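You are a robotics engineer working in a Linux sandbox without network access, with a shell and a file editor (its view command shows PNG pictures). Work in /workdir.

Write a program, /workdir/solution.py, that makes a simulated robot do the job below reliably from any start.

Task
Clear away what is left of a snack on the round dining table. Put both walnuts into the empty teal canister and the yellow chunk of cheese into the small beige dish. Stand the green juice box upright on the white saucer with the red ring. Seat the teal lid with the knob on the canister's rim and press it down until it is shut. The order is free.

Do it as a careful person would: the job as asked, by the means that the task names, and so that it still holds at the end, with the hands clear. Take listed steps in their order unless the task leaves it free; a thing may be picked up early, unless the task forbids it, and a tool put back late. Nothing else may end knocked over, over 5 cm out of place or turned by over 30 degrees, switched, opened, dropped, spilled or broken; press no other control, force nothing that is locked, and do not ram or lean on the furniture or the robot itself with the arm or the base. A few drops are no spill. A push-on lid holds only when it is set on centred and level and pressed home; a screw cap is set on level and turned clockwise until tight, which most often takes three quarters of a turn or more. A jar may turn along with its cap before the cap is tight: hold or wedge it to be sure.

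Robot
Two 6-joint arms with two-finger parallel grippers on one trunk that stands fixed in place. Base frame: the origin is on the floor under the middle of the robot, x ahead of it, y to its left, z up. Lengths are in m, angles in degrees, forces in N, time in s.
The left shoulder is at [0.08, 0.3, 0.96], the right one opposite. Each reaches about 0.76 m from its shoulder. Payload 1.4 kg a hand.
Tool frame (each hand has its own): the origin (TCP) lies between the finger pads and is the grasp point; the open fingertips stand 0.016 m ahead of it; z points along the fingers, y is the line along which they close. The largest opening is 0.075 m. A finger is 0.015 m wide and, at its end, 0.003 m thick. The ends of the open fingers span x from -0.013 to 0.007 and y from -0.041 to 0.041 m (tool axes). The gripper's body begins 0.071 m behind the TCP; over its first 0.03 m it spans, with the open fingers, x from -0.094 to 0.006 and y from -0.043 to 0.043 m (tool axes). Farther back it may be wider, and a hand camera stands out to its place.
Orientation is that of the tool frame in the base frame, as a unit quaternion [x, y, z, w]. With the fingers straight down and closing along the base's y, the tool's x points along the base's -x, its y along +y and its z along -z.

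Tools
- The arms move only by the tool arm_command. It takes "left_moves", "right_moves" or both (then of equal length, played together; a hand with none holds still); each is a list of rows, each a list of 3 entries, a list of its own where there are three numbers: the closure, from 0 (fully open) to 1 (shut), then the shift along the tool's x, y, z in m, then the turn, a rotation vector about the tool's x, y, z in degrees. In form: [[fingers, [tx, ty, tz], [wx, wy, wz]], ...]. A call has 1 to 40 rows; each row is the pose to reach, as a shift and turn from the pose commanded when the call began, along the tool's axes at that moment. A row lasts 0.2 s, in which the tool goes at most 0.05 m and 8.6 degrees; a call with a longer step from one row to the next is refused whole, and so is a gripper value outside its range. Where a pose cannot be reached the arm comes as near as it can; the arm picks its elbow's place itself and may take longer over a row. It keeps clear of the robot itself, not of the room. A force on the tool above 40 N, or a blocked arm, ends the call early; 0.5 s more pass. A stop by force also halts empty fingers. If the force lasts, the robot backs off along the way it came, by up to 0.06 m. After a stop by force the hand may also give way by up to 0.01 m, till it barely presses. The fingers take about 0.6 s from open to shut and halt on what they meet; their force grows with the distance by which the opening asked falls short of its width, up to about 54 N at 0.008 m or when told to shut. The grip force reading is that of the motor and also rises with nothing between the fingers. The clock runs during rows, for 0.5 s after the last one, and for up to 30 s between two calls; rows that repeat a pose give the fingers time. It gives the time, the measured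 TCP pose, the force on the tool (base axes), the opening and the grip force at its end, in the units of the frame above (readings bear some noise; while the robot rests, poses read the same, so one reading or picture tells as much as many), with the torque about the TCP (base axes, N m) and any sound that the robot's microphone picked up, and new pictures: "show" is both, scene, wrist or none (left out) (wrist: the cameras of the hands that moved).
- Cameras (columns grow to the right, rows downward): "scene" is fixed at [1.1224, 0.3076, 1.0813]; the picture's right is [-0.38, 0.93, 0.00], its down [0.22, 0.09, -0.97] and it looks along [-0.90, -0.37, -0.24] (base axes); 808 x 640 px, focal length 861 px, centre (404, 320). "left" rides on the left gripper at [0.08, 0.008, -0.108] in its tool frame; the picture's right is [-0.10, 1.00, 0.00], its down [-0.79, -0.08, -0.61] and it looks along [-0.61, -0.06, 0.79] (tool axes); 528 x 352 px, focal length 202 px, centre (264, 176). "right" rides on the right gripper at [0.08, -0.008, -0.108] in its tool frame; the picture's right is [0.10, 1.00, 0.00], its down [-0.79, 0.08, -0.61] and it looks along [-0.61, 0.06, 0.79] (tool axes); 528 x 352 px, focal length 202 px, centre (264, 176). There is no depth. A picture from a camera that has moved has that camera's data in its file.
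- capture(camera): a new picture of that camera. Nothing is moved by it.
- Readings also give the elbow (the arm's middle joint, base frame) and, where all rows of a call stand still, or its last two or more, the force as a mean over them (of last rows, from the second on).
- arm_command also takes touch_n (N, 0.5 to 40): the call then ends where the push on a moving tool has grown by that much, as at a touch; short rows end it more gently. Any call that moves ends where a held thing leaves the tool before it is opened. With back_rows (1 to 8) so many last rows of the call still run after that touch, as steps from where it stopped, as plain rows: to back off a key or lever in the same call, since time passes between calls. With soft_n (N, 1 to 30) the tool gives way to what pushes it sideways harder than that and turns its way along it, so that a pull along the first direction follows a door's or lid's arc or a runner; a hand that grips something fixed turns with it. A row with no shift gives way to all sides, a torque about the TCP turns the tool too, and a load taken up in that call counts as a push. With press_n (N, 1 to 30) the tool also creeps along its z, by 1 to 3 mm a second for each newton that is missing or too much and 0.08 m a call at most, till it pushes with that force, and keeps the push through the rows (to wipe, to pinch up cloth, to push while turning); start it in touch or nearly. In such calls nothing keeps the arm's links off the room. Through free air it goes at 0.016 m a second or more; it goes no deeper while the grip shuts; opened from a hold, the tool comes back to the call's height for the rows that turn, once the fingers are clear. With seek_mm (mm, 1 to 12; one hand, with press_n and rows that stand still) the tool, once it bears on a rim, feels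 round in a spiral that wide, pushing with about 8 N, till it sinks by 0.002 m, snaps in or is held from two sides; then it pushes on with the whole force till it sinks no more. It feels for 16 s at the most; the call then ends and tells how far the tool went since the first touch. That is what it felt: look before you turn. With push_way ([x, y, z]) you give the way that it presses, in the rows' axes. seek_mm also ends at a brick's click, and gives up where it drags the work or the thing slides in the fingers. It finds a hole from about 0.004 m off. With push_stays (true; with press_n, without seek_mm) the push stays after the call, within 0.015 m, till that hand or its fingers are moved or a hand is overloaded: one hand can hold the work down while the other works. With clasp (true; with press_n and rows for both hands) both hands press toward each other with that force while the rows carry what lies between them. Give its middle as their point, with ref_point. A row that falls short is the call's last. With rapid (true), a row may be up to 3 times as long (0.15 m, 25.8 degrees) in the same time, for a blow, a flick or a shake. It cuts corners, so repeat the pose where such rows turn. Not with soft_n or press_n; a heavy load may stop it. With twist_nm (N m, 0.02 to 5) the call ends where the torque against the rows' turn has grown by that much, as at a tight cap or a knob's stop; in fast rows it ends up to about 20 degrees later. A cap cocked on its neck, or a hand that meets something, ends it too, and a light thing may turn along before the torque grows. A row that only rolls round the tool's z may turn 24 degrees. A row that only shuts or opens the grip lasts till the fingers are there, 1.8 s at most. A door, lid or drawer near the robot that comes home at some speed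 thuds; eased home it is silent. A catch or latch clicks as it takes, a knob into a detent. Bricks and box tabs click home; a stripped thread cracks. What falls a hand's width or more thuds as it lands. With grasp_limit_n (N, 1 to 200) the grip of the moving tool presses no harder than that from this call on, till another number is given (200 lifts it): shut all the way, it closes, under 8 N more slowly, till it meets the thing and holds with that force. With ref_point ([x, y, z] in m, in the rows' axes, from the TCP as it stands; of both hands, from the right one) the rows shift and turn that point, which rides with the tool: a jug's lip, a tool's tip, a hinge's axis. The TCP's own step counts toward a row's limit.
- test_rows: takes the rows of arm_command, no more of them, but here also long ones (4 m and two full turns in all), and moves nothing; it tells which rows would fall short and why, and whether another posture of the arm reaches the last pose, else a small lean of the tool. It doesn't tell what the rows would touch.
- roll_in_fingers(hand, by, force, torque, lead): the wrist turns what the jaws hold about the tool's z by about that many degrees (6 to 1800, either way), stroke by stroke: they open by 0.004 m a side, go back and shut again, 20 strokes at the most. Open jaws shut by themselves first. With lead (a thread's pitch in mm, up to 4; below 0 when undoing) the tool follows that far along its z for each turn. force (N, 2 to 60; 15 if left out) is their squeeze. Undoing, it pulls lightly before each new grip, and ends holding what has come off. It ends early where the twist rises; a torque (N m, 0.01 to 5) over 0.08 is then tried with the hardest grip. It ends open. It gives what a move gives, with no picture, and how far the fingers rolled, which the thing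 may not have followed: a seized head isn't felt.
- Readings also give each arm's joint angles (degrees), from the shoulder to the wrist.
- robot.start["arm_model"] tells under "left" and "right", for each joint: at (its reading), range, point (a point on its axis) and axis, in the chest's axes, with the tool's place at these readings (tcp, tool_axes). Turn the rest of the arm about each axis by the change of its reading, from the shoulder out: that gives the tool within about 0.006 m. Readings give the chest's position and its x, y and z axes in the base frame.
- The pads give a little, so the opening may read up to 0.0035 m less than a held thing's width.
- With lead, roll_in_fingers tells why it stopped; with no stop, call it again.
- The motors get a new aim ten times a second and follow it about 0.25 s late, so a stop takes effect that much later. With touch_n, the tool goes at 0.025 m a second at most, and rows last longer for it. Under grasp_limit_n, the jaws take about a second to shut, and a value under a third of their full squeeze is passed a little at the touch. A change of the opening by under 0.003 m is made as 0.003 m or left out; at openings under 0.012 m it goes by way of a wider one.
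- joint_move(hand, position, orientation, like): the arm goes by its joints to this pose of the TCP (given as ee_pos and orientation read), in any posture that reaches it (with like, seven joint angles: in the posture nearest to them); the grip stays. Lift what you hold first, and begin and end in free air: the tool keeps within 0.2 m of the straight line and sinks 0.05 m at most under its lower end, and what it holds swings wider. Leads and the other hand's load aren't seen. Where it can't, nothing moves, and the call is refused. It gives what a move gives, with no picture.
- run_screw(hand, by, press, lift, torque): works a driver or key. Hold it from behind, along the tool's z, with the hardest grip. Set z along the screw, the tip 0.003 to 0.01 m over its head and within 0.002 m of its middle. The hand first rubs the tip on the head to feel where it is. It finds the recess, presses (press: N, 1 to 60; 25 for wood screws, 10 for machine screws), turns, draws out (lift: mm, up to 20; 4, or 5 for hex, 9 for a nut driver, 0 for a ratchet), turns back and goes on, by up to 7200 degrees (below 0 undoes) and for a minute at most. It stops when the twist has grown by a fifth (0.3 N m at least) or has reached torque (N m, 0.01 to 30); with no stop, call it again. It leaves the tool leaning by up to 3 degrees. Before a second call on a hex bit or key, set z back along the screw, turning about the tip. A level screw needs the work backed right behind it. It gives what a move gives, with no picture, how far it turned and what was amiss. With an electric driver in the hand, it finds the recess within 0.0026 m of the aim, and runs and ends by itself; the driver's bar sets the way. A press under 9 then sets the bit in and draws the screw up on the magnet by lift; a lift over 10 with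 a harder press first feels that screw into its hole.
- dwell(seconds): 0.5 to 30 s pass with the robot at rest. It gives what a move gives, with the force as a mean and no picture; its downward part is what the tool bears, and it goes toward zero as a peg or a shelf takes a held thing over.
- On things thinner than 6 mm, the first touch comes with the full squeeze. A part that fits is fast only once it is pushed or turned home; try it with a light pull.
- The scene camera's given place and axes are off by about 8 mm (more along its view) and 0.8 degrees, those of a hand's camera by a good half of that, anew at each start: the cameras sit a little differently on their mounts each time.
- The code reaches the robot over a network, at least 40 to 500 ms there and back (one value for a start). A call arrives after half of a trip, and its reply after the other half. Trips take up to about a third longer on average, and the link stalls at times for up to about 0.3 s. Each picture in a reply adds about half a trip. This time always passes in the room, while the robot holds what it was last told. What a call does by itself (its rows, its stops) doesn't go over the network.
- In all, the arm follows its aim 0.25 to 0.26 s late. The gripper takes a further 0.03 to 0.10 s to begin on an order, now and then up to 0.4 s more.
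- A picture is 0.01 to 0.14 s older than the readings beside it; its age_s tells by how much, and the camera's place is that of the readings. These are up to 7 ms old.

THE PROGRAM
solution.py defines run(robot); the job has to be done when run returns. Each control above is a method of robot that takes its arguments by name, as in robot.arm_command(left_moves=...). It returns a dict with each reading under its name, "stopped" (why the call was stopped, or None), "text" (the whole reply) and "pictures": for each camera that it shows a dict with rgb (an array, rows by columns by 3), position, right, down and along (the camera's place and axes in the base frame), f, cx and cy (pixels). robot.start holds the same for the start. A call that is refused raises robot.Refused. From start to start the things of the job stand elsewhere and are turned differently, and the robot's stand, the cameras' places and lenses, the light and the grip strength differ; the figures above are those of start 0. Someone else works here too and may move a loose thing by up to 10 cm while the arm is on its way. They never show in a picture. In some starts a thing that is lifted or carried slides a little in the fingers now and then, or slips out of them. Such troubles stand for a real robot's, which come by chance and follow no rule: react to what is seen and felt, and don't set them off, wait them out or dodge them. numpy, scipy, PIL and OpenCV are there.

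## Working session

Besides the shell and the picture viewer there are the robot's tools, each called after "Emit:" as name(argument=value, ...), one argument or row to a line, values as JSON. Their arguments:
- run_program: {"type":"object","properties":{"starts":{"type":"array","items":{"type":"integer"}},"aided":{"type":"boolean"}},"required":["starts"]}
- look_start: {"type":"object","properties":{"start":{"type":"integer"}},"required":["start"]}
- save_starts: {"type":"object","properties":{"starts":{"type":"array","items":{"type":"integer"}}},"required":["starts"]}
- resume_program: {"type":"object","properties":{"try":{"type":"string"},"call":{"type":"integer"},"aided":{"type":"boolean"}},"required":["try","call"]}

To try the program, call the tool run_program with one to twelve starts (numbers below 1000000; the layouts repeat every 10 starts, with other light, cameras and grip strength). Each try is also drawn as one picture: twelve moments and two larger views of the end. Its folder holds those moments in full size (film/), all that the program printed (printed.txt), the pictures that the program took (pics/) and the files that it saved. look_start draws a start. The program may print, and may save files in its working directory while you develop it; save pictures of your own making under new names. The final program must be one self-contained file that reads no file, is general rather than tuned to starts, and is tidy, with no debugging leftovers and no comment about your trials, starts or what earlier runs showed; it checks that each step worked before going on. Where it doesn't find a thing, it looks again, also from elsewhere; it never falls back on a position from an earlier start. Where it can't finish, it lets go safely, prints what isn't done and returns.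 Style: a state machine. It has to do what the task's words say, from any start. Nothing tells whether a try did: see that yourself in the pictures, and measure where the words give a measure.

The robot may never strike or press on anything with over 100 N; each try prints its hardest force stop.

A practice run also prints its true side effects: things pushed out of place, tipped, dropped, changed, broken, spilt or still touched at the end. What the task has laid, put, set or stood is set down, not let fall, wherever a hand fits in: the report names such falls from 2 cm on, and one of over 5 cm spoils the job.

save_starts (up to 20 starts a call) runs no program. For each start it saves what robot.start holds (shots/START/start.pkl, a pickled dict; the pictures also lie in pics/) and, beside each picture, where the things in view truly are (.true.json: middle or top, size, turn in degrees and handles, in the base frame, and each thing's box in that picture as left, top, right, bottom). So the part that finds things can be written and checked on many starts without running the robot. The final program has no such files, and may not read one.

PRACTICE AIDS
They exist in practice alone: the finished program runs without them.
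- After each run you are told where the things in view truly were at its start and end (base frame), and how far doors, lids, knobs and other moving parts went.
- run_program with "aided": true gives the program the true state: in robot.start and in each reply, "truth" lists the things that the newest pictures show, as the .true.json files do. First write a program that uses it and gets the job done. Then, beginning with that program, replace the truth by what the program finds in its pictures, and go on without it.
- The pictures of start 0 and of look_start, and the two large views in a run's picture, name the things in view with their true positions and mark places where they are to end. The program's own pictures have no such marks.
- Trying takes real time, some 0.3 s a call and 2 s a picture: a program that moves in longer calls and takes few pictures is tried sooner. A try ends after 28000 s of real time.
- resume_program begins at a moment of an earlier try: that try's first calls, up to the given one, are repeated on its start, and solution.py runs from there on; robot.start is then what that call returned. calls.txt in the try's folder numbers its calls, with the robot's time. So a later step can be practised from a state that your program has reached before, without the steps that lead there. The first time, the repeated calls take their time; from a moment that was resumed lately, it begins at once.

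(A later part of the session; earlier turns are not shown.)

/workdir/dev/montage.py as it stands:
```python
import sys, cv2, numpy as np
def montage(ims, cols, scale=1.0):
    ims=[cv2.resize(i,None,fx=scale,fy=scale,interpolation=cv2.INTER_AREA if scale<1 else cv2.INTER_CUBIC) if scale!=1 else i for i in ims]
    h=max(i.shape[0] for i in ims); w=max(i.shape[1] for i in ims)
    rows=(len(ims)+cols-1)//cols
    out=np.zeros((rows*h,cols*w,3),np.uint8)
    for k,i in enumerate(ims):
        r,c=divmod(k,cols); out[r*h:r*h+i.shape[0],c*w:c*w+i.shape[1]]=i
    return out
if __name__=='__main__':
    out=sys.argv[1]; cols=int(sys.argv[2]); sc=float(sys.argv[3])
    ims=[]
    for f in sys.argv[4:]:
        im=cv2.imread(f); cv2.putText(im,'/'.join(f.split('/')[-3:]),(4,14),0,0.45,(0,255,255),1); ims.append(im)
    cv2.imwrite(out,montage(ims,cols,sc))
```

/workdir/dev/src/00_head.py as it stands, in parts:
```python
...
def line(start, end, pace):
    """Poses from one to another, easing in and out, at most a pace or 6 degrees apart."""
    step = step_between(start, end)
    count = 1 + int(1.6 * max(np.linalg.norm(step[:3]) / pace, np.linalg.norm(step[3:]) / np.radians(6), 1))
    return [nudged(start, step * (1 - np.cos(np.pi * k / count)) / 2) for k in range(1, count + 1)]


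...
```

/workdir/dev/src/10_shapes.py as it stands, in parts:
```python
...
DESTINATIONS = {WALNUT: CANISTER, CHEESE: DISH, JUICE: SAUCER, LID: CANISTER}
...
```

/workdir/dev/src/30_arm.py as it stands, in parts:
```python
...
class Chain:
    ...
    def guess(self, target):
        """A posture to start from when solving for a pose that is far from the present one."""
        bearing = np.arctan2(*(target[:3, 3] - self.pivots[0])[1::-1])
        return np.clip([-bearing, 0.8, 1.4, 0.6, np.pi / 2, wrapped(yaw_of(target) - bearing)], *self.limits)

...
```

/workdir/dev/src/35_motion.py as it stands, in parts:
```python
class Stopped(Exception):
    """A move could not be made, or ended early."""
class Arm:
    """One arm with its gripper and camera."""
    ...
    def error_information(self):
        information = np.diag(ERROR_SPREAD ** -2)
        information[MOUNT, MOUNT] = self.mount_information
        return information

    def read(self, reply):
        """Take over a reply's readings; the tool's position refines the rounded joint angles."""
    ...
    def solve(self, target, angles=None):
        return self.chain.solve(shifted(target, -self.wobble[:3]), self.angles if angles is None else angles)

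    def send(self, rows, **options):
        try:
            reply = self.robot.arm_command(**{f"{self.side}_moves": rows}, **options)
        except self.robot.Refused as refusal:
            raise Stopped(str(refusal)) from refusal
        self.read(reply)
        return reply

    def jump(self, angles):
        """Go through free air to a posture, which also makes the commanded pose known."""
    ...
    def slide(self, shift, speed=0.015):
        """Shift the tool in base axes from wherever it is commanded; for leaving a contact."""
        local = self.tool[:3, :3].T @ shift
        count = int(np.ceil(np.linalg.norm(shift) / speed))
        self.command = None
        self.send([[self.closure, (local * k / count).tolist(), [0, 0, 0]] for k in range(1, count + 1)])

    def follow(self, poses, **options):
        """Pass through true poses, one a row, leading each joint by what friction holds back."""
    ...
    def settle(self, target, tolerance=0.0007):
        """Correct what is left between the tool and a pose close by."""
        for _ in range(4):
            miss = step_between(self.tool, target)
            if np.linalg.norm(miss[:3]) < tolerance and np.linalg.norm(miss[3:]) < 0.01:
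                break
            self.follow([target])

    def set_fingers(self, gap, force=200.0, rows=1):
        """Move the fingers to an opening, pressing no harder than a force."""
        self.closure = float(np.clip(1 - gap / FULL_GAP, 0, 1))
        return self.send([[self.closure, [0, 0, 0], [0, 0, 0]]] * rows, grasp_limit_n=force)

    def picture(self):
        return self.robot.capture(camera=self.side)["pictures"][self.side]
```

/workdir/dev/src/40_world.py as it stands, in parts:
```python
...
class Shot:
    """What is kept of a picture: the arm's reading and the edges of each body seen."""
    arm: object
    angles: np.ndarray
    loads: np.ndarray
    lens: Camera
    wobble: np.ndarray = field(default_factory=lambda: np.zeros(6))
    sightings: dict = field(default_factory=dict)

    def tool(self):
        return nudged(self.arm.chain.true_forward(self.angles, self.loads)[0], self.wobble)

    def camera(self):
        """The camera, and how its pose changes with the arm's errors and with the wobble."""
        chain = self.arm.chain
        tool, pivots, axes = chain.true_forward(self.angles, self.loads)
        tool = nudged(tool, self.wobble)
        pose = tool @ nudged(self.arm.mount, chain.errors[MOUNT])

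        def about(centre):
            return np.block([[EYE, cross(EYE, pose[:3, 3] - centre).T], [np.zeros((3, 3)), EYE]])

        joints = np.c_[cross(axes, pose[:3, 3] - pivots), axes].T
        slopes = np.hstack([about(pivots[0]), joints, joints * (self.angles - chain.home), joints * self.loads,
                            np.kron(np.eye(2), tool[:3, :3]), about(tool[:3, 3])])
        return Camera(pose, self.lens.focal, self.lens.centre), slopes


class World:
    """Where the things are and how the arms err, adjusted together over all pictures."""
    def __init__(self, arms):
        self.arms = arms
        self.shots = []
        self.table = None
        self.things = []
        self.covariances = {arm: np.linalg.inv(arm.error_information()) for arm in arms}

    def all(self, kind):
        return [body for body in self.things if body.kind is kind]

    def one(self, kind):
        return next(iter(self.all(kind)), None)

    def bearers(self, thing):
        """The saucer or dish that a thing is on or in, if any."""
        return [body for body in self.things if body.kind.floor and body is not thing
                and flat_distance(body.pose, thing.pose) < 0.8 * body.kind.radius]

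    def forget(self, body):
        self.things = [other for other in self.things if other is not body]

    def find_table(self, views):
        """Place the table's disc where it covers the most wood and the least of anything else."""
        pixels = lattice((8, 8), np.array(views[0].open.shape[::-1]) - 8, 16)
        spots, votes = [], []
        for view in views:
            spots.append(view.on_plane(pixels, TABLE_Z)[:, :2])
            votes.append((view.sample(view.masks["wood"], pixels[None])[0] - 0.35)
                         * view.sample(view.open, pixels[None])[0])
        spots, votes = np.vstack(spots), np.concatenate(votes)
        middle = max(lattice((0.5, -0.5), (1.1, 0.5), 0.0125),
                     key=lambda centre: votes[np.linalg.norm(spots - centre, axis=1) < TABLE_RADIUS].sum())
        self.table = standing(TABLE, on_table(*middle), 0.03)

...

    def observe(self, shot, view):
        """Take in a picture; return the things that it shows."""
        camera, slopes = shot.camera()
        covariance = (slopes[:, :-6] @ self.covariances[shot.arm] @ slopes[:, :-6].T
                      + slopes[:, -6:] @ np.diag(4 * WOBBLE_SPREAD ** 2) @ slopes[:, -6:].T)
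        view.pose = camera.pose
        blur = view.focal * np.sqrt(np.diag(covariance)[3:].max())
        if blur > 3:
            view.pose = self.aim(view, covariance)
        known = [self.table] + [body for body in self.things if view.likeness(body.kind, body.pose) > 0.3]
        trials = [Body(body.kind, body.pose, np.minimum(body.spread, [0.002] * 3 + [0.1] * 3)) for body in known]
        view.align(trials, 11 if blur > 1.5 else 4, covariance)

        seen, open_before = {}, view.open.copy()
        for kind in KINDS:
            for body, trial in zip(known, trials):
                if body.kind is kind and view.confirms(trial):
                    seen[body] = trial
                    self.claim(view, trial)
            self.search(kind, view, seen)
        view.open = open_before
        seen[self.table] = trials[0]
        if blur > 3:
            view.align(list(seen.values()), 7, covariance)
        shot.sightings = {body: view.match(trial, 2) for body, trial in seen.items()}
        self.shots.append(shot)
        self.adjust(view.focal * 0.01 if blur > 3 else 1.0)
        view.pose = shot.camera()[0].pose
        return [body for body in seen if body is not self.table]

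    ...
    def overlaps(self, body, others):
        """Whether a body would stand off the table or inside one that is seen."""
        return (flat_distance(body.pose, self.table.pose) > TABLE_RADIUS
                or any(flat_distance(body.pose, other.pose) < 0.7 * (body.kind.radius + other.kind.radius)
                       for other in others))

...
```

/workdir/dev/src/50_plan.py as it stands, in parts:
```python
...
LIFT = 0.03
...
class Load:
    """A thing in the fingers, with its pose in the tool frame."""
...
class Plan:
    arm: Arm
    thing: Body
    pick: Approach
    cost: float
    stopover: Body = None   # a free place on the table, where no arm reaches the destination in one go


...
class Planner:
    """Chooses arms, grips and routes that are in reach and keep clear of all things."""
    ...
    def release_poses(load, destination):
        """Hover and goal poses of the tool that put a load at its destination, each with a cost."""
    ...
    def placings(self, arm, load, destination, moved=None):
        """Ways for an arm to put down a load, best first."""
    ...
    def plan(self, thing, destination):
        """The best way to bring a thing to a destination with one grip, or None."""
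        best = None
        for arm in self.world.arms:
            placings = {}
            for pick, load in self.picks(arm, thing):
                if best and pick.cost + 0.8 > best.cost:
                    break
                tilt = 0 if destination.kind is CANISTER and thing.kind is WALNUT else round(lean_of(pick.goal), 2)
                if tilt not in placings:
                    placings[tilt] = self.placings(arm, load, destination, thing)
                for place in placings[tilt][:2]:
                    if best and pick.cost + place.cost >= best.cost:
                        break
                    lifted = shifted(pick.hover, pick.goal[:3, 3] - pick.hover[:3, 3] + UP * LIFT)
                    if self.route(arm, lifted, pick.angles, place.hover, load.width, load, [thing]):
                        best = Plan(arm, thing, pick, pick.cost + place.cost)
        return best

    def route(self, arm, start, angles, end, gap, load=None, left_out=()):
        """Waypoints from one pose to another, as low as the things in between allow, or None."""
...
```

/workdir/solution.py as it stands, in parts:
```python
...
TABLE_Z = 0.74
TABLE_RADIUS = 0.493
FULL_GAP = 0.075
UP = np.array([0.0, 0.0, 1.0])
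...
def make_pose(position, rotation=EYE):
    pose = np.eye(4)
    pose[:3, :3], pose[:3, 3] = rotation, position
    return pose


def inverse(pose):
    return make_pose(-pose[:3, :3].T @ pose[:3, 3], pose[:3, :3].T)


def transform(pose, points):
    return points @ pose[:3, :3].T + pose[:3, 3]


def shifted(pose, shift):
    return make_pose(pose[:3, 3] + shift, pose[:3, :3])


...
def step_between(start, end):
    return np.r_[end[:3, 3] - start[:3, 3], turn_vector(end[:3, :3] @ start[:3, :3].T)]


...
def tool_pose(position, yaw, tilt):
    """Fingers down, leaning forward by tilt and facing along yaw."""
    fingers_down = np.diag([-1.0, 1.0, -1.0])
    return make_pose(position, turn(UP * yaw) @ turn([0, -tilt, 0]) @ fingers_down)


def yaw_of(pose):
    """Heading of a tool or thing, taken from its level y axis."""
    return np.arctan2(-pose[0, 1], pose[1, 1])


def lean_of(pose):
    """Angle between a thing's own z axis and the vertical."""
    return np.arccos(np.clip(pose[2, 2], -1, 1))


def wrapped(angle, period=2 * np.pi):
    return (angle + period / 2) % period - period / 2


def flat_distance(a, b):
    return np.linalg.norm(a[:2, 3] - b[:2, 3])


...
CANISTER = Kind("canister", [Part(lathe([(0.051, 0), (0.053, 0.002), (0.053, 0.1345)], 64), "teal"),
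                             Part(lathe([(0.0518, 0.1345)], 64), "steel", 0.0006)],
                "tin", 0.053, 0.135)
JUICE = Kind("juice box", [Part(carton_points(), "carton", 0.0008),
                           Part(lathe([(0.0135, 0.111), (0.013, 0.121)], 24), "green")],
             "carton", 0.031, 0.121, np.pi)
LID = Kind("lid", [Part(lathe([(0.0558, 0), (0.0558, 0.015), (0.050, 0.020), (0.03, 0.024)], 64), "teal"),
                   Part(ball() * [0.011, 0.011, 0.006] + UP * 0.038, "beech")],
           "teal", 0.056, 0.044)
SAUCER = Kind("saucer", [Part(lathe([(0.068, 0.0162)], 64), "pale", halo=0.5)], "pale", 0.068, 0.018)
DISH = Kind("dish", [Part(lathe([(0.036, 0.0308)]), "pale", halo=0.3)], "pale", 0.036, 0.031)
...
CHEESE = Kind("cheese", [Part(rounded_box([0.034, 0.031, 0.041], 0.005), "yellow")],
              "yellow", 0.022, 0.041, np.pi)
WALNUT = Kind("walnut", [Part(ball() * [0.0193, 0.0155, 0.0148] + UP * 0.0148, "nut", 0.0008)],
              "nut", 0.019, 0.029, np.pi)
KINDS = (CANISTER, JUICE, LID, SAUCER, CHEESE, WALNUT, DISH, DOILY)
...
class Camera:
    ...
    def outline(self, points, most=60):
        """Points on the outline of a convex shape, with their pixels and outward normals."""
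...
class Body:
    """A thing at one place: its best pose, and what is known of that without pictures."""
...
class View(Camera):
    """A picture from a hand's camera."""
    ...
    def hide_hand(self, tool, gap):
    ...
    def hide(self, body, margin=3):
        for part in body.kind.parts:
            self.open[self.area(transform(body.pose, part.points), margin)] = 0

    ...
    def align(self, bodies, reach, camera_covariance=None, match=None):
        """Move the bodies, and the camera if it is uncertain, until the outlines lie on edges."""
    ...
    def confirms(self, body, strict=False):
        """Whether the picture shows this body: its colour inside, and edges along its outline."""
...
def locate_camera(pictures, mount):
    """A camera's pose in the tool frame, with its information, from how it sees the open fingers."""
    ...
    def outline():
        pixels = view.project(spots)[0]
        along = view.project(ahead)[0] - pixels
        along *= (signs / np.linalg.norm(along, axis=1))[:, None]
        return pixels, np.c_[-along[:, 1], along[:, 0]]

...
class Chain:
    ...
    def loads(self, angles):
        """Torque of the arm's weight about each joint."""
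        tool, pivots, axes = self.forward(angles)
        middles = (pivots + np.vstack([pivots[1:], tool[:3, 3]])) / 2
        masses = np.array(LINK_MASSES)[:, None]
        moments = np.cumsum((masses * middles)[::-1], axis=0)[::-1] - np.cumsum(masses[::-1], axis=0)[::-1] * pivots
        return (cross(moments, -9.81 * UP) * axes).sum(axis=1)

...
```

```bash
cd /workdir; cat > dev/src/60_task.py <<'EOF'
# ----------------------------------------------------------- state machine

# Places from which the left hand views the table (x, y, z, yaw, tilt); mirrored for the right one.
OUTLOOKS = ((0.33, 0.38, 0.98, -40, 5), (0.27, 0.30, 0.98, 0, 0), (0.30, 0.12, 0.98, -45, 0),
            (0.30, 0.10, 0.98, 5, 8), (0.38, 0.16, 0.96, -65, 10), (0.42, 0.14, 0.97, -15, 12),
            (0.44, 0.24, 0.97, 15, 15))
PARKING = (0.26, 0.48, 1.0, 40, 6)
MOST_TRIES = 6
MOST_SURVEYS = 6
MOST_STEPS = 200


class State(Enum):
    CALIBRATE = auto()
    SURVEY = auto()
    CHOOSE = auto()
    APPROACH = auto()
    GRASP = auto()
    CARRY = auto()
    SET_DOWN = auto()
    PRESS = auto()
    CHECK = auto()
    RECOVER = auto()
    FINISH = auto()


def station(arm, place):
    x, y, z, yaw, tilt = place
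    return tool_pose([x, arm.sign * y, z], arm.sign * np.radians(yaw), np.radians(tilt))


class Task:
    def __init__(self, robot):
        self.robot = robot
        self.arms = [Arm(robot, side) for side in ("left", "right")]
        self.world = World(self.arms)
        self.planner = Planner(self.world)
        self.plan = self.load = self.place = None
        self.walnuts_in = 0
        self.lid_shut = False
        self.tries = dict.fromkeys(DESTINATIONS, 0)
        self.surveys = 0

    def run(self):
        state = State.CALIBRATE
        for _ in range(MOST_STEPS):
            try:
                state = getattr(self, state.name.lower())()
            except Stopped as reason:
                print(f"{state.name}: {reason}")
                state = State.RECOVER
            if state is State.FINISH:
                break
        self.finish()

    # Looking and moving

    def look(self, arm):
        """Take a picture into the world model; return the things that it shows."""
        shot, picture = arm.photograph()
        view = shot.view(picture)
        if self.load and arm is self.plan.arm:
            view.hide(self.fit_load(shot.view(picture), shot.tool()), 4)
        seen = self.world.observe(shot, view)
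        arm.wobble = shot.wobble.copy()
        return seen

    def fit_load(self, view, tool):
        """Find how the held thing now sits in the fingers."""
        body = Body(self.load.kind, tool @ self.load.grip, np.array([0.02, 0.002, 0.01, 0.03, 0.25, 0.05]), tool[:3, :3])
        view.align([body], 16)
        if view.confirms(body):
            self.load.grip = inverse(tool) @ body.pose
        body.pose = tool @ self.load.grip
        return body

    def travel(self, arm, goal):
        """Move clear of all things to a pose."""
        load = self.load if self.load and arm is self.plan.arm else None
        waypoints = self.planner.route(arm, arm.tool, arm.angles, goal, arm.gap, load)
        if waypoints is None:
            raise Stopped("no clear route")
        arm.follow([pose for a, b in pairwise(waypoints) for pose in line(a, b, 0.025 if load else 0.04)])

    def visit(self, arm, place):
        """Bring an empty hand to a place high over the table."""
        goal = station(arm, place)
        if arm.tool[2, 3] < TABLE_Z + 0.2:
            self.travel(arm, station(arm, OUTLOOKS[1]))
        if np.linalg.norm(step_between(arm.tool, goal)[:3]) > 0.02:
            arm.jump(arm.solve(goal, arm.chain.guess(goal)))

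    def other(self, arm):
        return self.arms[arm is self.arms[0]]

    # What is left to do

    def is_placed(self, body):
        return any(bearer.kind is DESTINATIONS[body.kind] for bearer in self.world.bearers(body))

    def undone(self):
        done = {WALNUT: self.walnuts_in >= 2, LID: self.lid_shut,
                **{kind: any(map(self.is_placed, self.world.all(kind))) for kind in (CHEESE, JUICE)}}
        return [kind for kind in DESTINATIONS if not done[kind]]

    def missing(self):
        """Kinds of things that are still needed and have not been found."""
        needed = {needed for kind in self.undone() for needed in (kind, DESTINATIONS[kind])}
        return [kind for kind in needed if len(self.world.all(kind)) < (2 - self.walnuts_in if kind is WALNUT else 1)]

    # States

    def calibrate(self):
        """View the table with both hands; find the cameras, the arms' errors and the things."""
        for arm in self.arms:
            arm.slide(UP * 0.08, 0.03)
        self.visit(self.arms[1], PARKING)
        photographs = []
        for arm in self.arms:
            own = []
            for place in OUTLOOKS:
                self.visit(arm, place)
                own.append(arm.photograph())
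            self.visit(arm, PARKING)
            arm.mount, arm.mount_information = locate_camera([picture for _, picture in own], arm.mount)
            photographs += own
        self.world.begin(photographs)
        return State.CHOOSE

    def survey(self):
        """Look again from several places, a little different each time, until nothing is missing."""
        self.surveys += 1
        generator = np.random.default_rng(self.surveys)
        for arm in self.arms:
            self.visit(self.other(arm), PARKING)
            arm.set_fingers(FULL_GAP)
            for place in OUTLOOKS:
                self.visit(arm, place + generator.uniform(-1, 1, 5) * [0.015, 0.03, 0.005, 15, 0])
                self.look(arm)
                if not self.missing():
                    return State.CHOOSE
        return State.CHOOSE

    def choose(self):
        """Pick the job that is easiest now. The lid waits until the rest is done or given up."""
        kinds = [kind for kind in self.undone() if self.tries[kind] < MOST_TRIES * (2 if kind is WALNUT else 1)]
        may_survey = self.surveys < MOST_SURVEYS
        for group in ([kind for kind in kinds if kind is not LID], [kind for kind in kinds if kind is LID]):
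            plans = [self.planner.plan(thing, self.world.one(DESTINATIONS[kind]))
                     for kind in group if self.world.one(DESTINATIONS[kind]) for thing in self.world.all(kind)]
            self.plan = min(filter(None, plans), key=lambda plan: plan.cost, default=None)
            if self.plan:
                return State.APPROACH
            if group and may_survey:
                return State.SURVEY
        return State.FINISH

    def approach(self):
        """Hover over the thing and see whether it is still there."""
        arm, thing, pick = self.plan.arm, self.plan.thing, self.plan.pick
        self.tries[thing.kind] += 1
        planned = thing.pose.copy()
        self.visit(self.other(arm), PARKING)
        arm.set_fingers(FULL_GAP)
        self.travel(arm, pick.hover)
        if thing not in self.look(arm):
            self.world.forget(thing)
            return State.CHOOSE
        if flat_distance(planned, thing.pose) > 0.008:
            return State.CHOOSE
        return State.GRASP

    def grasp(self):
        """Go down round the thing, look once more, shut the fingers and lift it."""
        arm, thing, pick = self.plan.arm, self.plan.thing, self.plan.pick

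        def goal():
            return make_pose(transform(thing.pose, np.array(thing.kind.grip[0])), pick.goal[:3, :3])

        arm.set_fingers(pick.gap)
        arm.follow(line(arm.tool, shifted(goal(), UP * 0.002), 0.012))
        self.look(arm)
        arm.settle(goal())
        arm.set_fingers(0.0, thing.kind.squeeze, 3)
        if not self.plan.width - 0.008 < arm.gap < self.plan.width + 0.008:
            raise Stopped(f"the fingers did not close on the {thing.kind.name}")
        grip = inverse(arm.tool) @ thing.pose
        grip[1, 3] = 0.0
        self.load = Load(thing.kind, grip, arm.gap)
        self.world.forget(thing)
        arm.follow(line(arm.tool, shifted(arm.tool, UP * LIFT), 0.01))
        self.look(arm)
        return State.CARRY

    def carry(self):
        """Bring the load over its destination and see whether that is still there."""
        arm = self.plan.arm
        destination = self.world.one(DESTINATIONS[self.load.kind])
        for self.place in self.planner.placings(arm, self.load, destination)[:6]:
            if self.planner.route(arm, arm.tool, arm.angles, self.place.hover, arm.gap, self.load):
                break
        else:
            raise Stopped("no way to the destination")
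        self.travel(arm, self.place.hover)
        if destination not in self.look(arm):
            raise Stopped("the destination is not seen")
        self.destination = destination
        return State.SET_DOWN

    def release_pose(self):
        """Where the tool has to be, as load and destination were last seen."""
        poses = self.planner.release_poses(self.load, self.destination)
        return min((goal for _, goal, _ in poses), key=lambda goal: np.linalg.norm(step_between(goal, self.place.goal)))

    def set_down(self):
        arm = self.plan.arm
        goal = self.release_pose()
        over = shifted(goal, UP * (self.place.hover[2, 3] - self.place.goal[2, 3] - 0.008))
        arm.follow(line(arm.tool, over, 0.01))
        arm.settle(over)
        self.look(arm)
        goal = self.release_pose()
        over = shifted(goal, UP * (over[2, 3] - goal[2, 3]))
        arm.settle(over)
        if self.load.kind is LID:
            return State.PRESS
        arm.follow(line(arm.tool, goal, 0.008))
        arm.settle(goal, 0.0015)
        self.let_go()
        return State.CHECK

    def let_go(self):
        arm, load = self.plan.arm, self.load
        body = Body(load.kind, arm.tool @ load.grip, np.array([0.01, 0.01, 0.004, 0.1, 0.1, 0.3]))
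        arm.set_fingers(load.width + 0.012, rows=2)
        self.load = None
        if load.kind is WALNUT:
            self.walnuts_in += 1
        else:
            self.world.things.append(body)
        top = max(body.pose[2, 3] + load.kind.height, self.destination.pose[2, 3] + self.destination.kind.height)
        arm.follow(line(arm.tool, shifted(arm.tool, UP * (top + 0.03 - arm.tool[2, 3])), 0.012))
        arm.set_fingers(FULL_GAP)

    def press(self):
        arm = self.plan.arm
        goal = self.release_pose()
        arm.follow(line(arm.tool, shifted(goal, UP * 0.008), 0.006))
        reply = arm.send([[arm.closure, [0, 0, 0], [0, 0, 0]]] * 15, press_n=28, push_way=(arm.tool[:3, :3].T @ -UP).tolist())
        print(reply["text"])
        arm.command = None
        self.look(arm)
        print("lid", (arm.tool @ self.load.grip)[:3, 3] - self.destination.pose[:3, 3])
        self.let_go()
        self.lid_shut = True
        return State.CHECK

    def check(self):
        self.look(self.plan.arm)
        return State.CHOOSE

    def recover(self):
        return State.FINISH

    def finish(self):
        for arm in self.arms:
            self.visit(arm, PARKING)
        for kind in self.undone():
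            print(f"Not done: the {kind.name}")


def run(robot):
    Task(robot).run()
EOF
python - <<'EOF'
p='/workdir/dev/src/50_plan.py'; s=open(p).read()
s=s.replace("    pick: Approach\n    cost: float\n","    pick: Approach\n    width: float\n    cost: float\n")
s=s.replace("best = Plan(arm, thing, pick, pick.cost + place.cost)","best = Plan(arm, thing, pick, load.width, pick.cost + place.cost)")
open(p,'w').write(s)
p='/workdir/dev/src/35_motion.py'; s=open(p).read()
s=s.replace('''    def picture(self):
        return self.robot.capture(camera=self.side)["pictures"][self.side]
''','''    def photograph(self):
        """A picture taken at rest, and the arm's state for it."""
        self.read(self.robot.dwell(seconds=0.5))
        picture = self.robot.capture(camera=self.side)["pictures"][self.side]
        lens = Camera(None, picture["f"], np.array([picture["cx"], picture["cy"]]) - 0.5)
        return Shot(self, self.angles, self.chain.loads(self.angles), self.gap, lens), picture
''')
open(p,'w').write(s)
p='/workdir/dev/src/40_world.py'; s=open(p).read()
s=s.replace("    loads: np.ndarray\n    lens","    loads: np.ndarray\n    gap: float\n    lens")
s=s.replace('''    def camera(self):''','''    def view(self, picture):
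        view = View(picture, self.camera()[0].pose)
        view.hide_hand(self.tool(), self.gap)
        return view

    def camera(self):''')
s=s.replace('''    def find_table(self, views):''','''    def begin(self, photographs):
        """Go through the first pictures twice: to learn the arms' errors, then to find the things."""
        self.covariances = {arm: np.linalg.inv(arm.error_information()) for arm in self.arms}
        self.find_table([shot.view(picture) for shot, picture in photographs])
        for shot, picture in photographs:
            self.observe(shot, shot.view(picture), (CANISTER, LID, SAUCER, DISH))
        for shot, picture in photographs:
            self.shots.remove(shot)
            self.observe(shot, shot.view(picture))

    def find_table(self, views):''')
s=s.replace("        self.covariances = {arm: np.linalg.inv(arm.error_information()) for arm in arms}\n","        self.covariances = {}\n")
s=s.replace("def observe(self, shot, view):","def observe(self, shot, view, kinds=KINDS):").replace("        for kind in KINDS:\n            for body, trial","        for kind in kinds:\n            for body, trial")
s=s.replace('''        return (flat_distance(body.pose, self.table.pose) > TABLE_RADIUS
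''','''        return (flat_distance(body.pose, self.table.pose) > TABLE_RADIUS - 0.5 * body.kind.radius
''')
open(p,'w').write(s)
EOF
cat > dev/debug.py <<'EOF'


# ======================= development wrapper (not part of the program)
import pickle, time, traceback
np.set_printoptions(precision=1, suppress=True, linewidth=200)
_NAMES={'walnut':'walnut','canister':'canister','cheese':'cheese chunk','dish':'nut dish','juice box':'juice box','saucer':'saucer','lid':'lid','doily':'starched lace doily'}
class Recorder:
    def __init__(self, robot):
        self._robot, self.start, self.Refused, self.log, self.truth = robot, robot.start, robot.Refused, [], None
    def __getattr__(self, name):
        def call(**kw):
            try: r = getattr(self._robot, name)(**kw)
            except self.Refused as e:
                self.log.append((name, kw, str(e))); print('   REFUSED', name, e); raise
            keep = dict(r); keep['pictures'] = {k: dict(v, rgb=cv2.imencode('.png', v['rgb'])[1]) for k, v in (r.get('pictures') or {}).items()}
            self.log.append((name, kw, keep))
            if r.get('truth'): self.truth = r['truth']
            if r.get('stopped'): print('   stopped', len(self.log), r['stopped'])
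            extra = [l for l in r['text'].split('\n') if not l.startswith(('time_s','left_','right_','chest'))] if name != 'capture' else []
            if extra: print('   text', len(self.log), extra)
            return r
        return call
def _draw(view, bodies, shot, held=None):
    im = np.ascontiguousarray(np.clip(view.rgb,0,255).astype(np.uint8)[...,::-1]); im = cv2.resize(im,None,fx=2,fy=2,interpolation=cv2.INTER_CUBIC)
    pt = lambda u: tuple(np.round((np.clip(u,-999,999)+0.5)*2-0.5).astype(int).tolist())
    for b in bodies + ([held] if held else []):
        for p in b.kind.parts:
            for u in view.outline(transform(b.pose,p.points),120)[1]:
                cv2.circle(im, pt(u), 1, (255,0,0) if b is held else (0,0,255) if b in shot.sightings else (255,0,255), -1)
    return im
def _report(bodies, truth):
    out = []
    for b in bodies:
        c = [t for t in truth or [] if t['name']==_NAMES.get(b.kind.name) and t['size'][0]>0.029]
        if not c: out.append(f'{b.kind.name}@{b.pose[0,3]:.3f},{b.pose[1,3]:.3f}' + (f',{np.degrees(yaw_of(b.pose)):.0f}°' if b.kind.period else '')); continue
        mid = transform(b.pose, UP*b.kind.height/2)
        t = min(c, key=lambda t: np.linalg.norm(np.array(t['centre'][:2])-mid[:2])); d = (mid-t['centre'])*1e3
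        out.append(f"{b.kind.name}({d[0]:.1f},{d[1]:.1f}" + (f",{np.degrees(wrapped(yaw_of(b.pose)-np.radians(t['yaw']),np.pi)):.0f}°" if b.kind.period else '') + ')')
    return ' '.join(out)
def _wrap_state(name):
    old = getattr(Task, name)
    def new(self):
        t = time.process_time(); n = len(self.robot.log)
        print(f'== {name} (call {n})')
        r = old(self)
        if name == 'calibrate': print('  ', _report(self.world.things, self.robot.start.get('truth')))
        if name == 'choose' and self.plan:
            p = self.plan; print(f'   {p.thing.kind.name} {p.thing.pose[:2,3]*100} {p.arm.side} yaw {np.degrees(yaw_of(p.pick.goal)):.0f} tilt {180-np.degrees(lean_of(p.pick.goal)):.0f} cost {p.cost:.2f} {time.process_time()-t:.1f}s')
        return r
    setattr(Task, name, new)
for _s in State: _wrap_state(_s.name.lower())
_observe = World.observe; _count = [0]; _held = [None]; SAVE = [True]
def _obs(self, shot, view, *a):
    seen = _observe(self, shot, view, *a)
    if not a:
        if SAVE[0]: cv2.imwrite(f'o{_count[0]:03d}.jpg', _draw(view, self.things+[self.table], shot, _held[0]), [1, 85])
        if _count[0] >= 2*len(OUTLOOKS): print(f'   o{_count[0]:03d} {shot.arm.side} wob {shot.wobble[:3]*1e3}', _report(seen, shot.arm.robot.truth))
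        _count[0] += 1; _held[0] = None
    return seen
World.observe = _obs
_fit = Task.fit_load
def _fit_load(self, view, tool):
    before = self.load.grip; b = _fit(self, view, tool); _held[0] = b; d = step_between(before, self.load.grip)
    print(f'   held {"same" if before is self.load.grip else "fit"} d {d[:3]*1e3} {np.degrees(d[3:])} lean {np.degrees(lean_of(b.pose)):.1f} z {(b.pose[2,3]-TABLE_Z)*1e3:.1f} gap {self.plan.arm.gap*1e3:.1f}', _report([b], self.robot.truth), [(t['foot_top_z'],t['tilt']) for t in self.robot.truth or [] if t['name']==_NAMES.get(b.kind.name) and t['size'][0]>.029])
    return b
Task.fit_load = _fit_load
_follow = Arm.follow
def _fol(self, poses, **kw):
    _follow(self, poses, **kw); d = step_between(poses[-1], self.tool)
    print(f'      follow {len(poses)} err {d[:3]*1e3} {np.degrees(np.linalg.norm(d[3:])):.1f}° F {self.force}')
Arm.follow = _fol
def run(robot):
    r = Recorder(robot)
    try: Task(r).run()
    except Exception: traceback.print_exc(file=__import__('sys').stdout)
    finally: pickle.dump((r.start, r.log), open('log.pkl', 'wb'))
EOF
cat > dev/build.sh <<'EOF'
#!/bin/sh
# build.sh [dbg]: concatenate the source into solution.py
cd /workdir
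cat dev/src/*.py > solution.py
[ "$1" = dbg ] && cat dev/debug.py >> solution.py
python -c "compile(open('solution.py').read(),'solution.py','exec')"
EOF
chmod +x dev/build.sh; dev/build.sh dbg; tail -c 300 dev/src/40_world.py | cat -A | tail -4
```

```text
        covariance = np.linalg.inv(normal)$
        self.covariances = {arm: covariance[np.ix_(columns[arm], columns[arm])] for arm in self.arms}$
$
$
```

Emit:
run_program(
  starts=[8],
  aided=true,
)

```text
start 8: the program ran to its end; ended at 268 s after 162 calls; force stops 0; side effects: none; picture: runs/008_start8/film.png
truly, at the start (base frame, m): walnut middle [0.329, 0.047, 0.755], turned 36.0 degrees; canister middle [0.466, 0.162, 0.807], turned -149.0 degrees; walnut middle [0.598, 0.062, 0.754], turned 138.0 degrees; cheese chunk middle [0.391, -0.333, 0.76], turned 148.0 degrees; nut dish middle [0.327, -0.204, 0.755], turned 158.0 degrees; juice box middle [0.464, -0.221, 0.799], turned -6.0 degrees; saucer middle [0.409, -0.064, 0.749], turned -23.0 degrees; lid middle [0.464, -0.221, 0.856], turned -6.0 degrees; lid middle [0.593, 0.246, 0.762], turned -45.0 degrees; starched lace doily middle [0.688, -0.245, 0.741], turned -53.0 degrees; crystal paperweight middle [0.701, -0.235, 0.782], turned -52.0 degrees
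truly, at the end (base frame, m): walnut middle [0.474, 0.181, 0.759], turned 5.0 degrees; canister middle [0.466, 0.162, 0.807], turned -149.0 degrees; walnut middle [0.598, 0.062, 0.754], turned 138.0 degrees; cheese chunk middle [0.328, -0.204, 0.77], turned -165.0 degrees; nut dish middle [0.327, -0.204, 0.755], turned 159.0 degrees; juice box middle [0.409, -0.063, 0.803], turned 32.0 degrees; saucer middle [0.409, -0.064, 0.749], turned -23.0 degrees
.1° F [ 0.  -0.2  1. ]
   text 144 ["left joints allow a turn about the tool's z of: [120.0, -110.0]"]
      follow 1 err [-1.2  0.1 -4. ] 0.9° F [-5.1  1.4 -2.3]
   text 145 ["left joints allow a turn about the tool's z of: [120.0, -110.0]"]
      follow 1 err [-0.   0.6 -5. ] 0.4° F [-1.6  0.2 -1.7]
   text 146 ["left joints allow a turn about the tool's z of: [120.0, -110.0]"]
      follow 1 err [-1.3  0.1  0.2] 0.2° F [ 2.7 -1.4 -2.3]
   text 147 ["left joints allow a turn about the tool's z of: [120.0, -110.0]"]
      follow 1 err [0.2 0.3 0.4] 0.2° F [-3.8  0.7 -1.2]
   held fit d [ 0.8  0.2 -0. ] [-0.2  2.7 -1.2] lean 5.2 z 147.4 gap 30.4 walnut(2.7,-3.9,-4°) [([0.883, 0.918], 8), ([0.74, 0.768], 0)]
   o030 left wob [-0.6 -0.4 -0.3] canister(3.8,-6.0) juice box(3.4,-16.5,-9°) lid(5.7,-7.1) saucer(2.1,-6.7) doily@0.684,-0.255 doily@0.919,-0.081
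   text 150 ["left joints allow a turn about the tool's z of: [120.0, -110.0]"]
      follow 1 err [ 1.2 -1.9  1.4] 0.3° F [-5.1  2.2 -0.5]
   text 151 ["left joints allow a turn about the tool's z of: [120.0, -110.0]"]
      follow 1 err [ 0.9  1.2 -0.4] 0.4° F [ 2.7 -1.6  0.8]
   text 152 ["left joints allow a turn about the tool's z of: [120.0, -110.0]"]
      follow 1 err [ 0.   0.3 -1. ] 0.1° F [ 3.6 -1.1  1.1]
   text 153 ["left joints allow a turn about the tool's z of: [120.0, -110.0]"]
      follow 1 err [-0.7  0.7 -1.2] 0.4° F [-7.8  3.4 -2.2]
   text 154 ["left joints allow a turn about the tool's z of: [120.0, -110.0]"]
      follow 11 err [-0.9  0.7 -0.4] 0.3° F [-0.4 -0.4  1. ]
   text 155 ["left joints allow a turn about the tool's z of: [120.0, -110.0]"]
   text 156 ["left joints allow a turn about the tool's z of: [120.0, -110.0]"]
      follow 7 err [-0.2 -0.6 -2.9] 0.3° F [ 3.5 -0.4 -1.8]
   text 157 ["left joints allow a turn about the tool's z of: [120.0, -110.0]"]
== check (call 157)
   o031 left wob [ 0.   0.7 -0.2] canister(3.8,-6.0) juice box(3.4,-16.2,-9°) lid(5.7,-7.1) saucer(2.1,-6.6) walnut(-35.7,14.4,36°) doily@0.684,-0.255 doily@0.919,-0.081
== choose (call 159)
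   walnut [56.2  7.6] left yaw 39 tilt 32 cost 5.14 2.2s
== approach (call 159)
   text 160 ["left joints allow a turn about the tool's z of: [120.0, -110.0]"]
APPROACH: no clear route
== recover (call 160)
== finish (call 160)
   text 161 ["left joints allow a turn about the tool's z of: [130.0, -120.0]"]
      follow 15 err [-1.4 -0.4  0.3] 0.2° F [ 2.6 -1.   1.1]
Not done: the walnut
Not done: the lid
```

```bash
cd /workdir; sed -i "s/if not l.startswith(('time_s','left_','right_','chest'))\]/if not l.startswith(('time_s','left_','right_','chest')) and 'joints allow' not in l]/" dev/debug.py; grep -v "joints allow" runs/008_start8/printed.txt | cut -c1-220 | head -130
```

```text
== calibrate (call 0)
   canister(7.1,-4.4) lid(9.4,-5.8) dish(2.7,-5.5) saucer(4.6,-5.2) walnut(4.7,-2.6,-4°) doily(-2.2,-9.3) doily(235.5,166.8) cheese(1.8,-8.6,0°) juice box(3.9,-6.0,-2°) walnut(6.7,-2.6,62°)
== choose (call 45)
   juice box [ 46.8 -22.7] right yaw -8 tilt 18 cost 1.76 7.9s
== approach (call 45)
      follow 18 err [0.2 0.2 0.5] 0.4° F [3.5 0.2 1.5]
   o014 right wob [ 0.1 -0.6  0. ] juice box(4.0,-5.8,-2°) walnut(7.2,-2.6,51°) doily(-2.0,-9.2)
== grasp (call 50)
      follow 10 err [0.4 0.5 0.7] 0.2° F [-0.8 -0.6  1.3]
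   o015 right wob [-0.1 -0.5 -0.3] juice box(4.8,-5.8,-1°) cheese(1.8,-8.2,0°) walnut(6.0,-2.6,38°)
      follow 1 err [-0.4 -0.6 -0.2] 0.3° F [-1.4 -1.8  1.6]
      follow 1 err [-0.2  0.1 -0.7] 0.1° F [-4.2 -1.9  0.8]
      follow 1 err [-0.4 -0.2  0.1] 0.2° F [-2.9 -1.2 -0.9]
      follow 5 err [-5.  -0.6 -7.4] 1.5° F [-1.1  0.1 -5.5]
   held fit d [-2.5  0.4 11.3] [1.  5.7 2.1] lean 7.1 z 13.0 gap 35.8 juice box(16.9,-7.2,-2°) [([0.761, 0.88], 2)]
   o016 right wob [-0.6  0.  -0.6] cheese(1.7,-8.2,0°) walnut(6.1,-2.4,36°)
== carry (call 61)
      follow 17 err [-4.8 -4.4 -7.3] 1.6° F [-1.1  0.6  0. ]
   held fit d [ 9.5 -1.4 -2.6] [ 0.4  6.1 -0.7] lean 7.6 z 27.2 gap 35.8 juice box(13.1,3.0,-2°) [([0.775, 0.896], 4)]
   o017 right wob [ 0.5 -0.6 -1.1] canister(7.2,-4.2) saucer(4.8,-5.0) walnut(4.7,-2.2,-5°) doily(-1.7,-9.1) doily(235.2,166.2)
== set_down (call 64)
      follow 3 err [-4.7 -4.  -8.6] 1.8° F [ 4.7  2.9 -1.7]
      follow 1 err [-3.9 -2.9 -6.3] 1.3° F [-1.1 -2.  -3.9]
      follow 1 err [-2.4 -1.8 -4.8] 1.0° F [-0.1 -0.7 -4. ]
      follow 1 err [-1.7 -1.1 -3.7] 0.8° F [ 4.8  2.1 -3.9]
      follow 1 err [-1.8 -1.4 -3.9] 0.9° F [ 0.2  0.1 -5.4]
   held fit d [ 2.7 -0.8 -2.4] [ 0.2  0.2 -0.5] lean 1.2 z 26.0 gap 35.8 juice box(12.5,1.0,-2°) [([0.77, 0.895], 11)]
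   o018 right wob [ 0.6 -0.2 -1.3] canister(7.1,-4.1) saucer(4.9,-5.1) walnut(4.8,-2.2,-5°) doily(-1.5,-9.1) doily(234.8,165.8)
      follow 1 err [-2.5 -2.8 -3.9] 1.1° F [ 1.9  2.8 -4. ]
      follow 1 err [-2.1 -0.6 -2.9] 0.8° F [-2.5 -1.7 -3.9]
      follow 1 err [-1.5 -1.5 -2.3] 0.7° F [ 4.3  3.5 -2.3]
      follow 1 err [-2.7 -1.2 -3.4] 0.9° F [ 2.2  1.4 -2.5]
      follow 5 err [-6.9 -3.9 -6.4] 2.1° F [-0.3 -0.6 -0.3]
      follow 1 err [-3.9 -4.4 -5.3] 1.6° F [-2.8 -1.9 -4.1]
      follow 1 err [-3.8 -1.4 -4. ] 1.2° F [ 1.8  1.  -4.9]
      follow 1 err [-1.6 -2.3 -2.9] 0.8° F [ 5.2  3.9 -4.5]
      follow 1 err [-1.5 -0.9 -2.5] 0.6° F [ 1.   1.1 -3.9]
      follow 7 err [0.5 0.5 0.4] 0.2° F [ 0.2  0.  -2.2]
== check (call 83)
   o019 right wob [ 0.4  0.4 -0.5] canister(4.7,-6.1) juice box(8.4,-2.6,-3°) saucer(2.3,-7.0) walnut(2.3,-4.0,-5°) walnut(3.8,-5.9,36°) doily(-4.1,-11.1) doily(232.1,162.6)
== choose (call 85)
   cheese [ 39.  -34.3] right yaw -32 tilt 18 cost 2.35 6.5s
== approach (call 85)
      follow 24 err [-1.2 -0.  -0.1] 0.2° F [-2.   0.   2.2]
   o020 right wob [-0.3  0.9  0.1] cheese(-1.0,-10.3,-0°) doily(-4.2,-11.1) doily(231.8,162.1)
== grasp (call 89)
      follow 6 err [-1.6  0.2 -1.6] 0.6° F [0.2 0.6 0.3]
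   o021 right wob [-0.5  0.1 -0.4] cheese(-1.0,-10.4,-0°) doily(-4.2,-11.0) doily(231.8,162.0)
      follow 1 err [-0.6 -0.4 -0.8] 0.3° F [ 1.7  0.3 -0.5]
      follow 1 err [-1.   0.8 -0.6] 0.4° F [-1.9 -1.1  0.2]
      follow 1 err [1.5 0.1 0.5] 0.2° F [ 1.   0.  -3.4]
      follow 1 err [-1.7  0.1 -0.1] 0.2° F [ 4.6  0.7 -2.7]
      follow 5 err [-2.4  0.9 -2.4] 0.6° F [ 0.6  0.  -4.2]
   held fit d [-2.1 -0.2 -0.2] [-0.  -5.1 -0.7] lean 4.5 z 28.6 gap 30.0 cheese(-0.3,-10.5,-1°) [([0.767, 0.808], 1)]
   o022 right wob [ 0.1  0.4 -0.3] doily(-4.2,-11.1) doily(231.8,161.6)
== carry (call 101)
      follow 19 err [-1.7 -1.8 -1.3] 0.4° F [-3.4  0.2  2.2]
   held fit d [ 0.7 -0.  -0.1] [-0.   2.9  0.4] lean 3.3 z 47.8 gap 30.0 cheese(1.2,-7.4,-1°) [([0.786, 0.83], 5)]
   o023 right wob [-0.1  0.4 -0.5] canister(4.5,-6.2) saucer(2.1,-7.1) walnut(2.1,-4.1,-5°) dish(0.3,-7.2)
== set_down (call 104)
      follow 2 err [-1.4 -0.3 -0.8] 0.4° F [ 5.3  0.  -2.1]
      follow 1 err [-0.6 -1.5 -0.3] 0.2° F [ 2.1  1.3 -2.1]
      follow 1 err [ 0.8  0.1 -0.1] 0.3° F [ 1.1  1.1 -1.3]
      follow 1 err [-0.5 -0.4  0.2] 0.2° F [-1.  -0.7 -2.1]
   held fit d [-0.4  0.   0.3] [ 0.  -1.3 -0.3] lean 1.2 z 41.6 gap 30.0 cheese(1.3,-6.2,-1°) [([0.78, 0.822], 2)]
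   o024 right wob [-0.  -0.5 -0.8] canister(4.2,-5.9) saucer(2.1,-6.9) walnut(1.9,-3.8,-5°) dish(0.6,-7.1)
      follow 1 err [-0.3 -0.1 -0.4] 0.3° F [-3.  -1.6  0. ]
      follow 8 err [0.3 0.7 2.6] 0.3° F [-1.  -0.8  7.8]
      follow 1 err [ 0.7 -0.3  2. ] 0.3° F [-2.3 -0.6  7.8]
      follow 1 err [1.  0.5 1.5] 0.2° F [-3.4 -1.4  6.9]
      follow 1 err [1.1 0.3 1.6] 0.3° F [0.4 0.7 6.7]
      follow 1 err [1.  0.5 1.6] 0.3° F [-0.6 -1.3  5.9]
      follow 7 err [ 0.4  0.5 -0.1] 0.2° F [ 0.8 -1.2 -2.7]
== check (call 119)
   o025 right wob [ 0.5 -0.5 -0.8] canister(4.3,-5.7) saucer(2.2,-6.8) cheese(1.3,-6.6,0°) walnut(2.0,-3.6,-6°)
== choose (call 121)
   walnut [33.1  4.3] left yaw 30 tilt 10 cost 2.35 5.5s
== approach (call 121)
      follow 13 err [-2.  -0.7  1.9] 0.5° F [ 0.1  1.3 -2.2]
      follow 25 err [ 0.2 -1.   0.6] 0.0° F [-0.3  0.   2.2]
   o026 left wob [ 0.6  1.  -0.3] walnut(1.8,-3.8,-5°)
== grasp (call 127)
      follow 6 err [-2.1  0.2 -0.8] 0.5° F [0.4 1.3 2. ]
   o027 left wob [0.7 0.8 0.2] juice box(29.6,-3.4,-42°) walnut(1.8,-3.9,-5°)
      follow 1 err [-0.7  1.  -1.6] 0.3° F [-0.6 -0.1  2.1]
      follow 1 err [ 0.7 -1.7  0.7] 0.2° F [ 3.3 -2.5 -2.2]
      follow 1 err [ 1.7 -0.2 -0.2] 0.1° F [ 2.4 -3.5 -0.4]
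      follow 1 err [-2.2  1.1 -0.2] 0.6° F [ 2.3 -1.2 -1.9]
      follow 5 err [-0.1 -0.4 -0.5] 0.0° F [ 0.1  1.  -1.4]
   held fit d [0.5 0.2 0.1] [-0.1  2.4 -0.3] lean 2.4 z 29.3 gap 30.4 walnut(1.2,-5.5,-6°) [([0.769, 0.798], 0), ([0.74, 0.768], 0)]
   o028 left wob [ 0.7 -0.3 -0. ] juice box(30.9,-5.4,-42°) saucer(2.0,-6.8)
== carry (call 139)
      follow 25 err [ 0.1 -0.2  0.3] 0.1° F [ 0.1 -0.8  2.1]
   held fit d [-0.9  0.1  0.7] [-0.1 -2.3 -0.5] lean 8.0 z 155.0 gap 30.4 walnut(2.4,-3.8,-5°) [([0.89, 0.925], 8), ([0.74, 0.768], 0)]
   o029 left wob [-0.5 -0.6 -0.2] canister(3.9,-6.0) juice box(3.3,-16.6,-9°) lid(5.9,-7.2) saucer(2.0,-6.8) doily@0.684,-0.255 doily@0.919,-0.081
== set_down (call 142)
      follow 2 err [-1.2 -0.6 -1.1] 0.1° F [ 0.  -0.2  1. ]
      follow 1 err [-1.2  0.1 -4. ] 0.9° F [-5.1  1.4 -2.3]
      follow 1 err [-0.   0.6 -5. ] 0.4° F [-1.6  0.2 -1.7]
      follow 1 err [-1.3  0.1  0.2] 0.2° F [ 2.7 -1.4 -2.3]
      follow 1 err [0.2 0.3 0.4] 0.2° F [-3.8  0.7 -1.2]
   held fit d [ 0.8  0.2 -0. ] [-0.2  2.7 -1.2] lean 5.2 z 147.4 gap 30.4 walnut(2.7,-3.9,-4°) [([0.883, 0.918], 8), ([0.74, 0.768], 0)]
   o030 left wob [-0.6 -0.4 -0.3] canister(3.8,-6.0) juice box(3.4,-16.5,-9°) lid(5.7,-7.1) saucer(2.1,-6.7) doily@0.684,-0.255 doily@0.919,-0.081
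      follow 1 err [ 1.2 -1.9  1.4] 0.3° F [-5.1  2.2 -0.5]
      follow 1 err [ 0.9  1.2 -0.4] 0.4° F [ 2.7 -1.6  0.8]
      follow 1 err [ 0.   0.3 -1. ] 0.1° F [ 3.6 -1.1  1.1]
      follow 1 err [-0.7  0.7 -1.2] 0.4° F [-7.8  3.4 -2.2]
      follow 11 err [-0.9  0.7 -0.4] 0.3° F [-0.4 -0.4  1. ]
      follow 7 err [-0.2 -0.6 -2.9] 0.3° F [ 3.5 -0.4 -1.8]
== check (call 157)
   o031 left wob [ 0.   0.7 -0.2] canister(3.8,-6.0) juice box(3.4,-16.2,-9°) lid(5.7,-7.1) saucer(2.1,-6.6) walnut(-35.7,14.4,36°) doily@0.684,-0.255 doily@0.919,-0.081
== choose (call 159)
   walnut [56.2  7.6] left yaw 39 tilt 32 cost 5.14 2.2s
== approach (call 159)
APPROACH: no clear route
== recover (call 160)
== finish (call 160)
      follow 15 err [-1.4 -0.4  0.3] 0.2° F [ 2.6 -1.   1.1]
Not done: the walnut
Not done: the lid
```

```bash
cd /workdir; R=runs/008_start8; python dev/montage.py /tmp/m.png 2 0.75 $R/o015.jpg $R/o016.jpg $R/o018.jpg $R/o019.jpg $R/o027.jpg $R/o031.jpg
```

```text
(no output)
```

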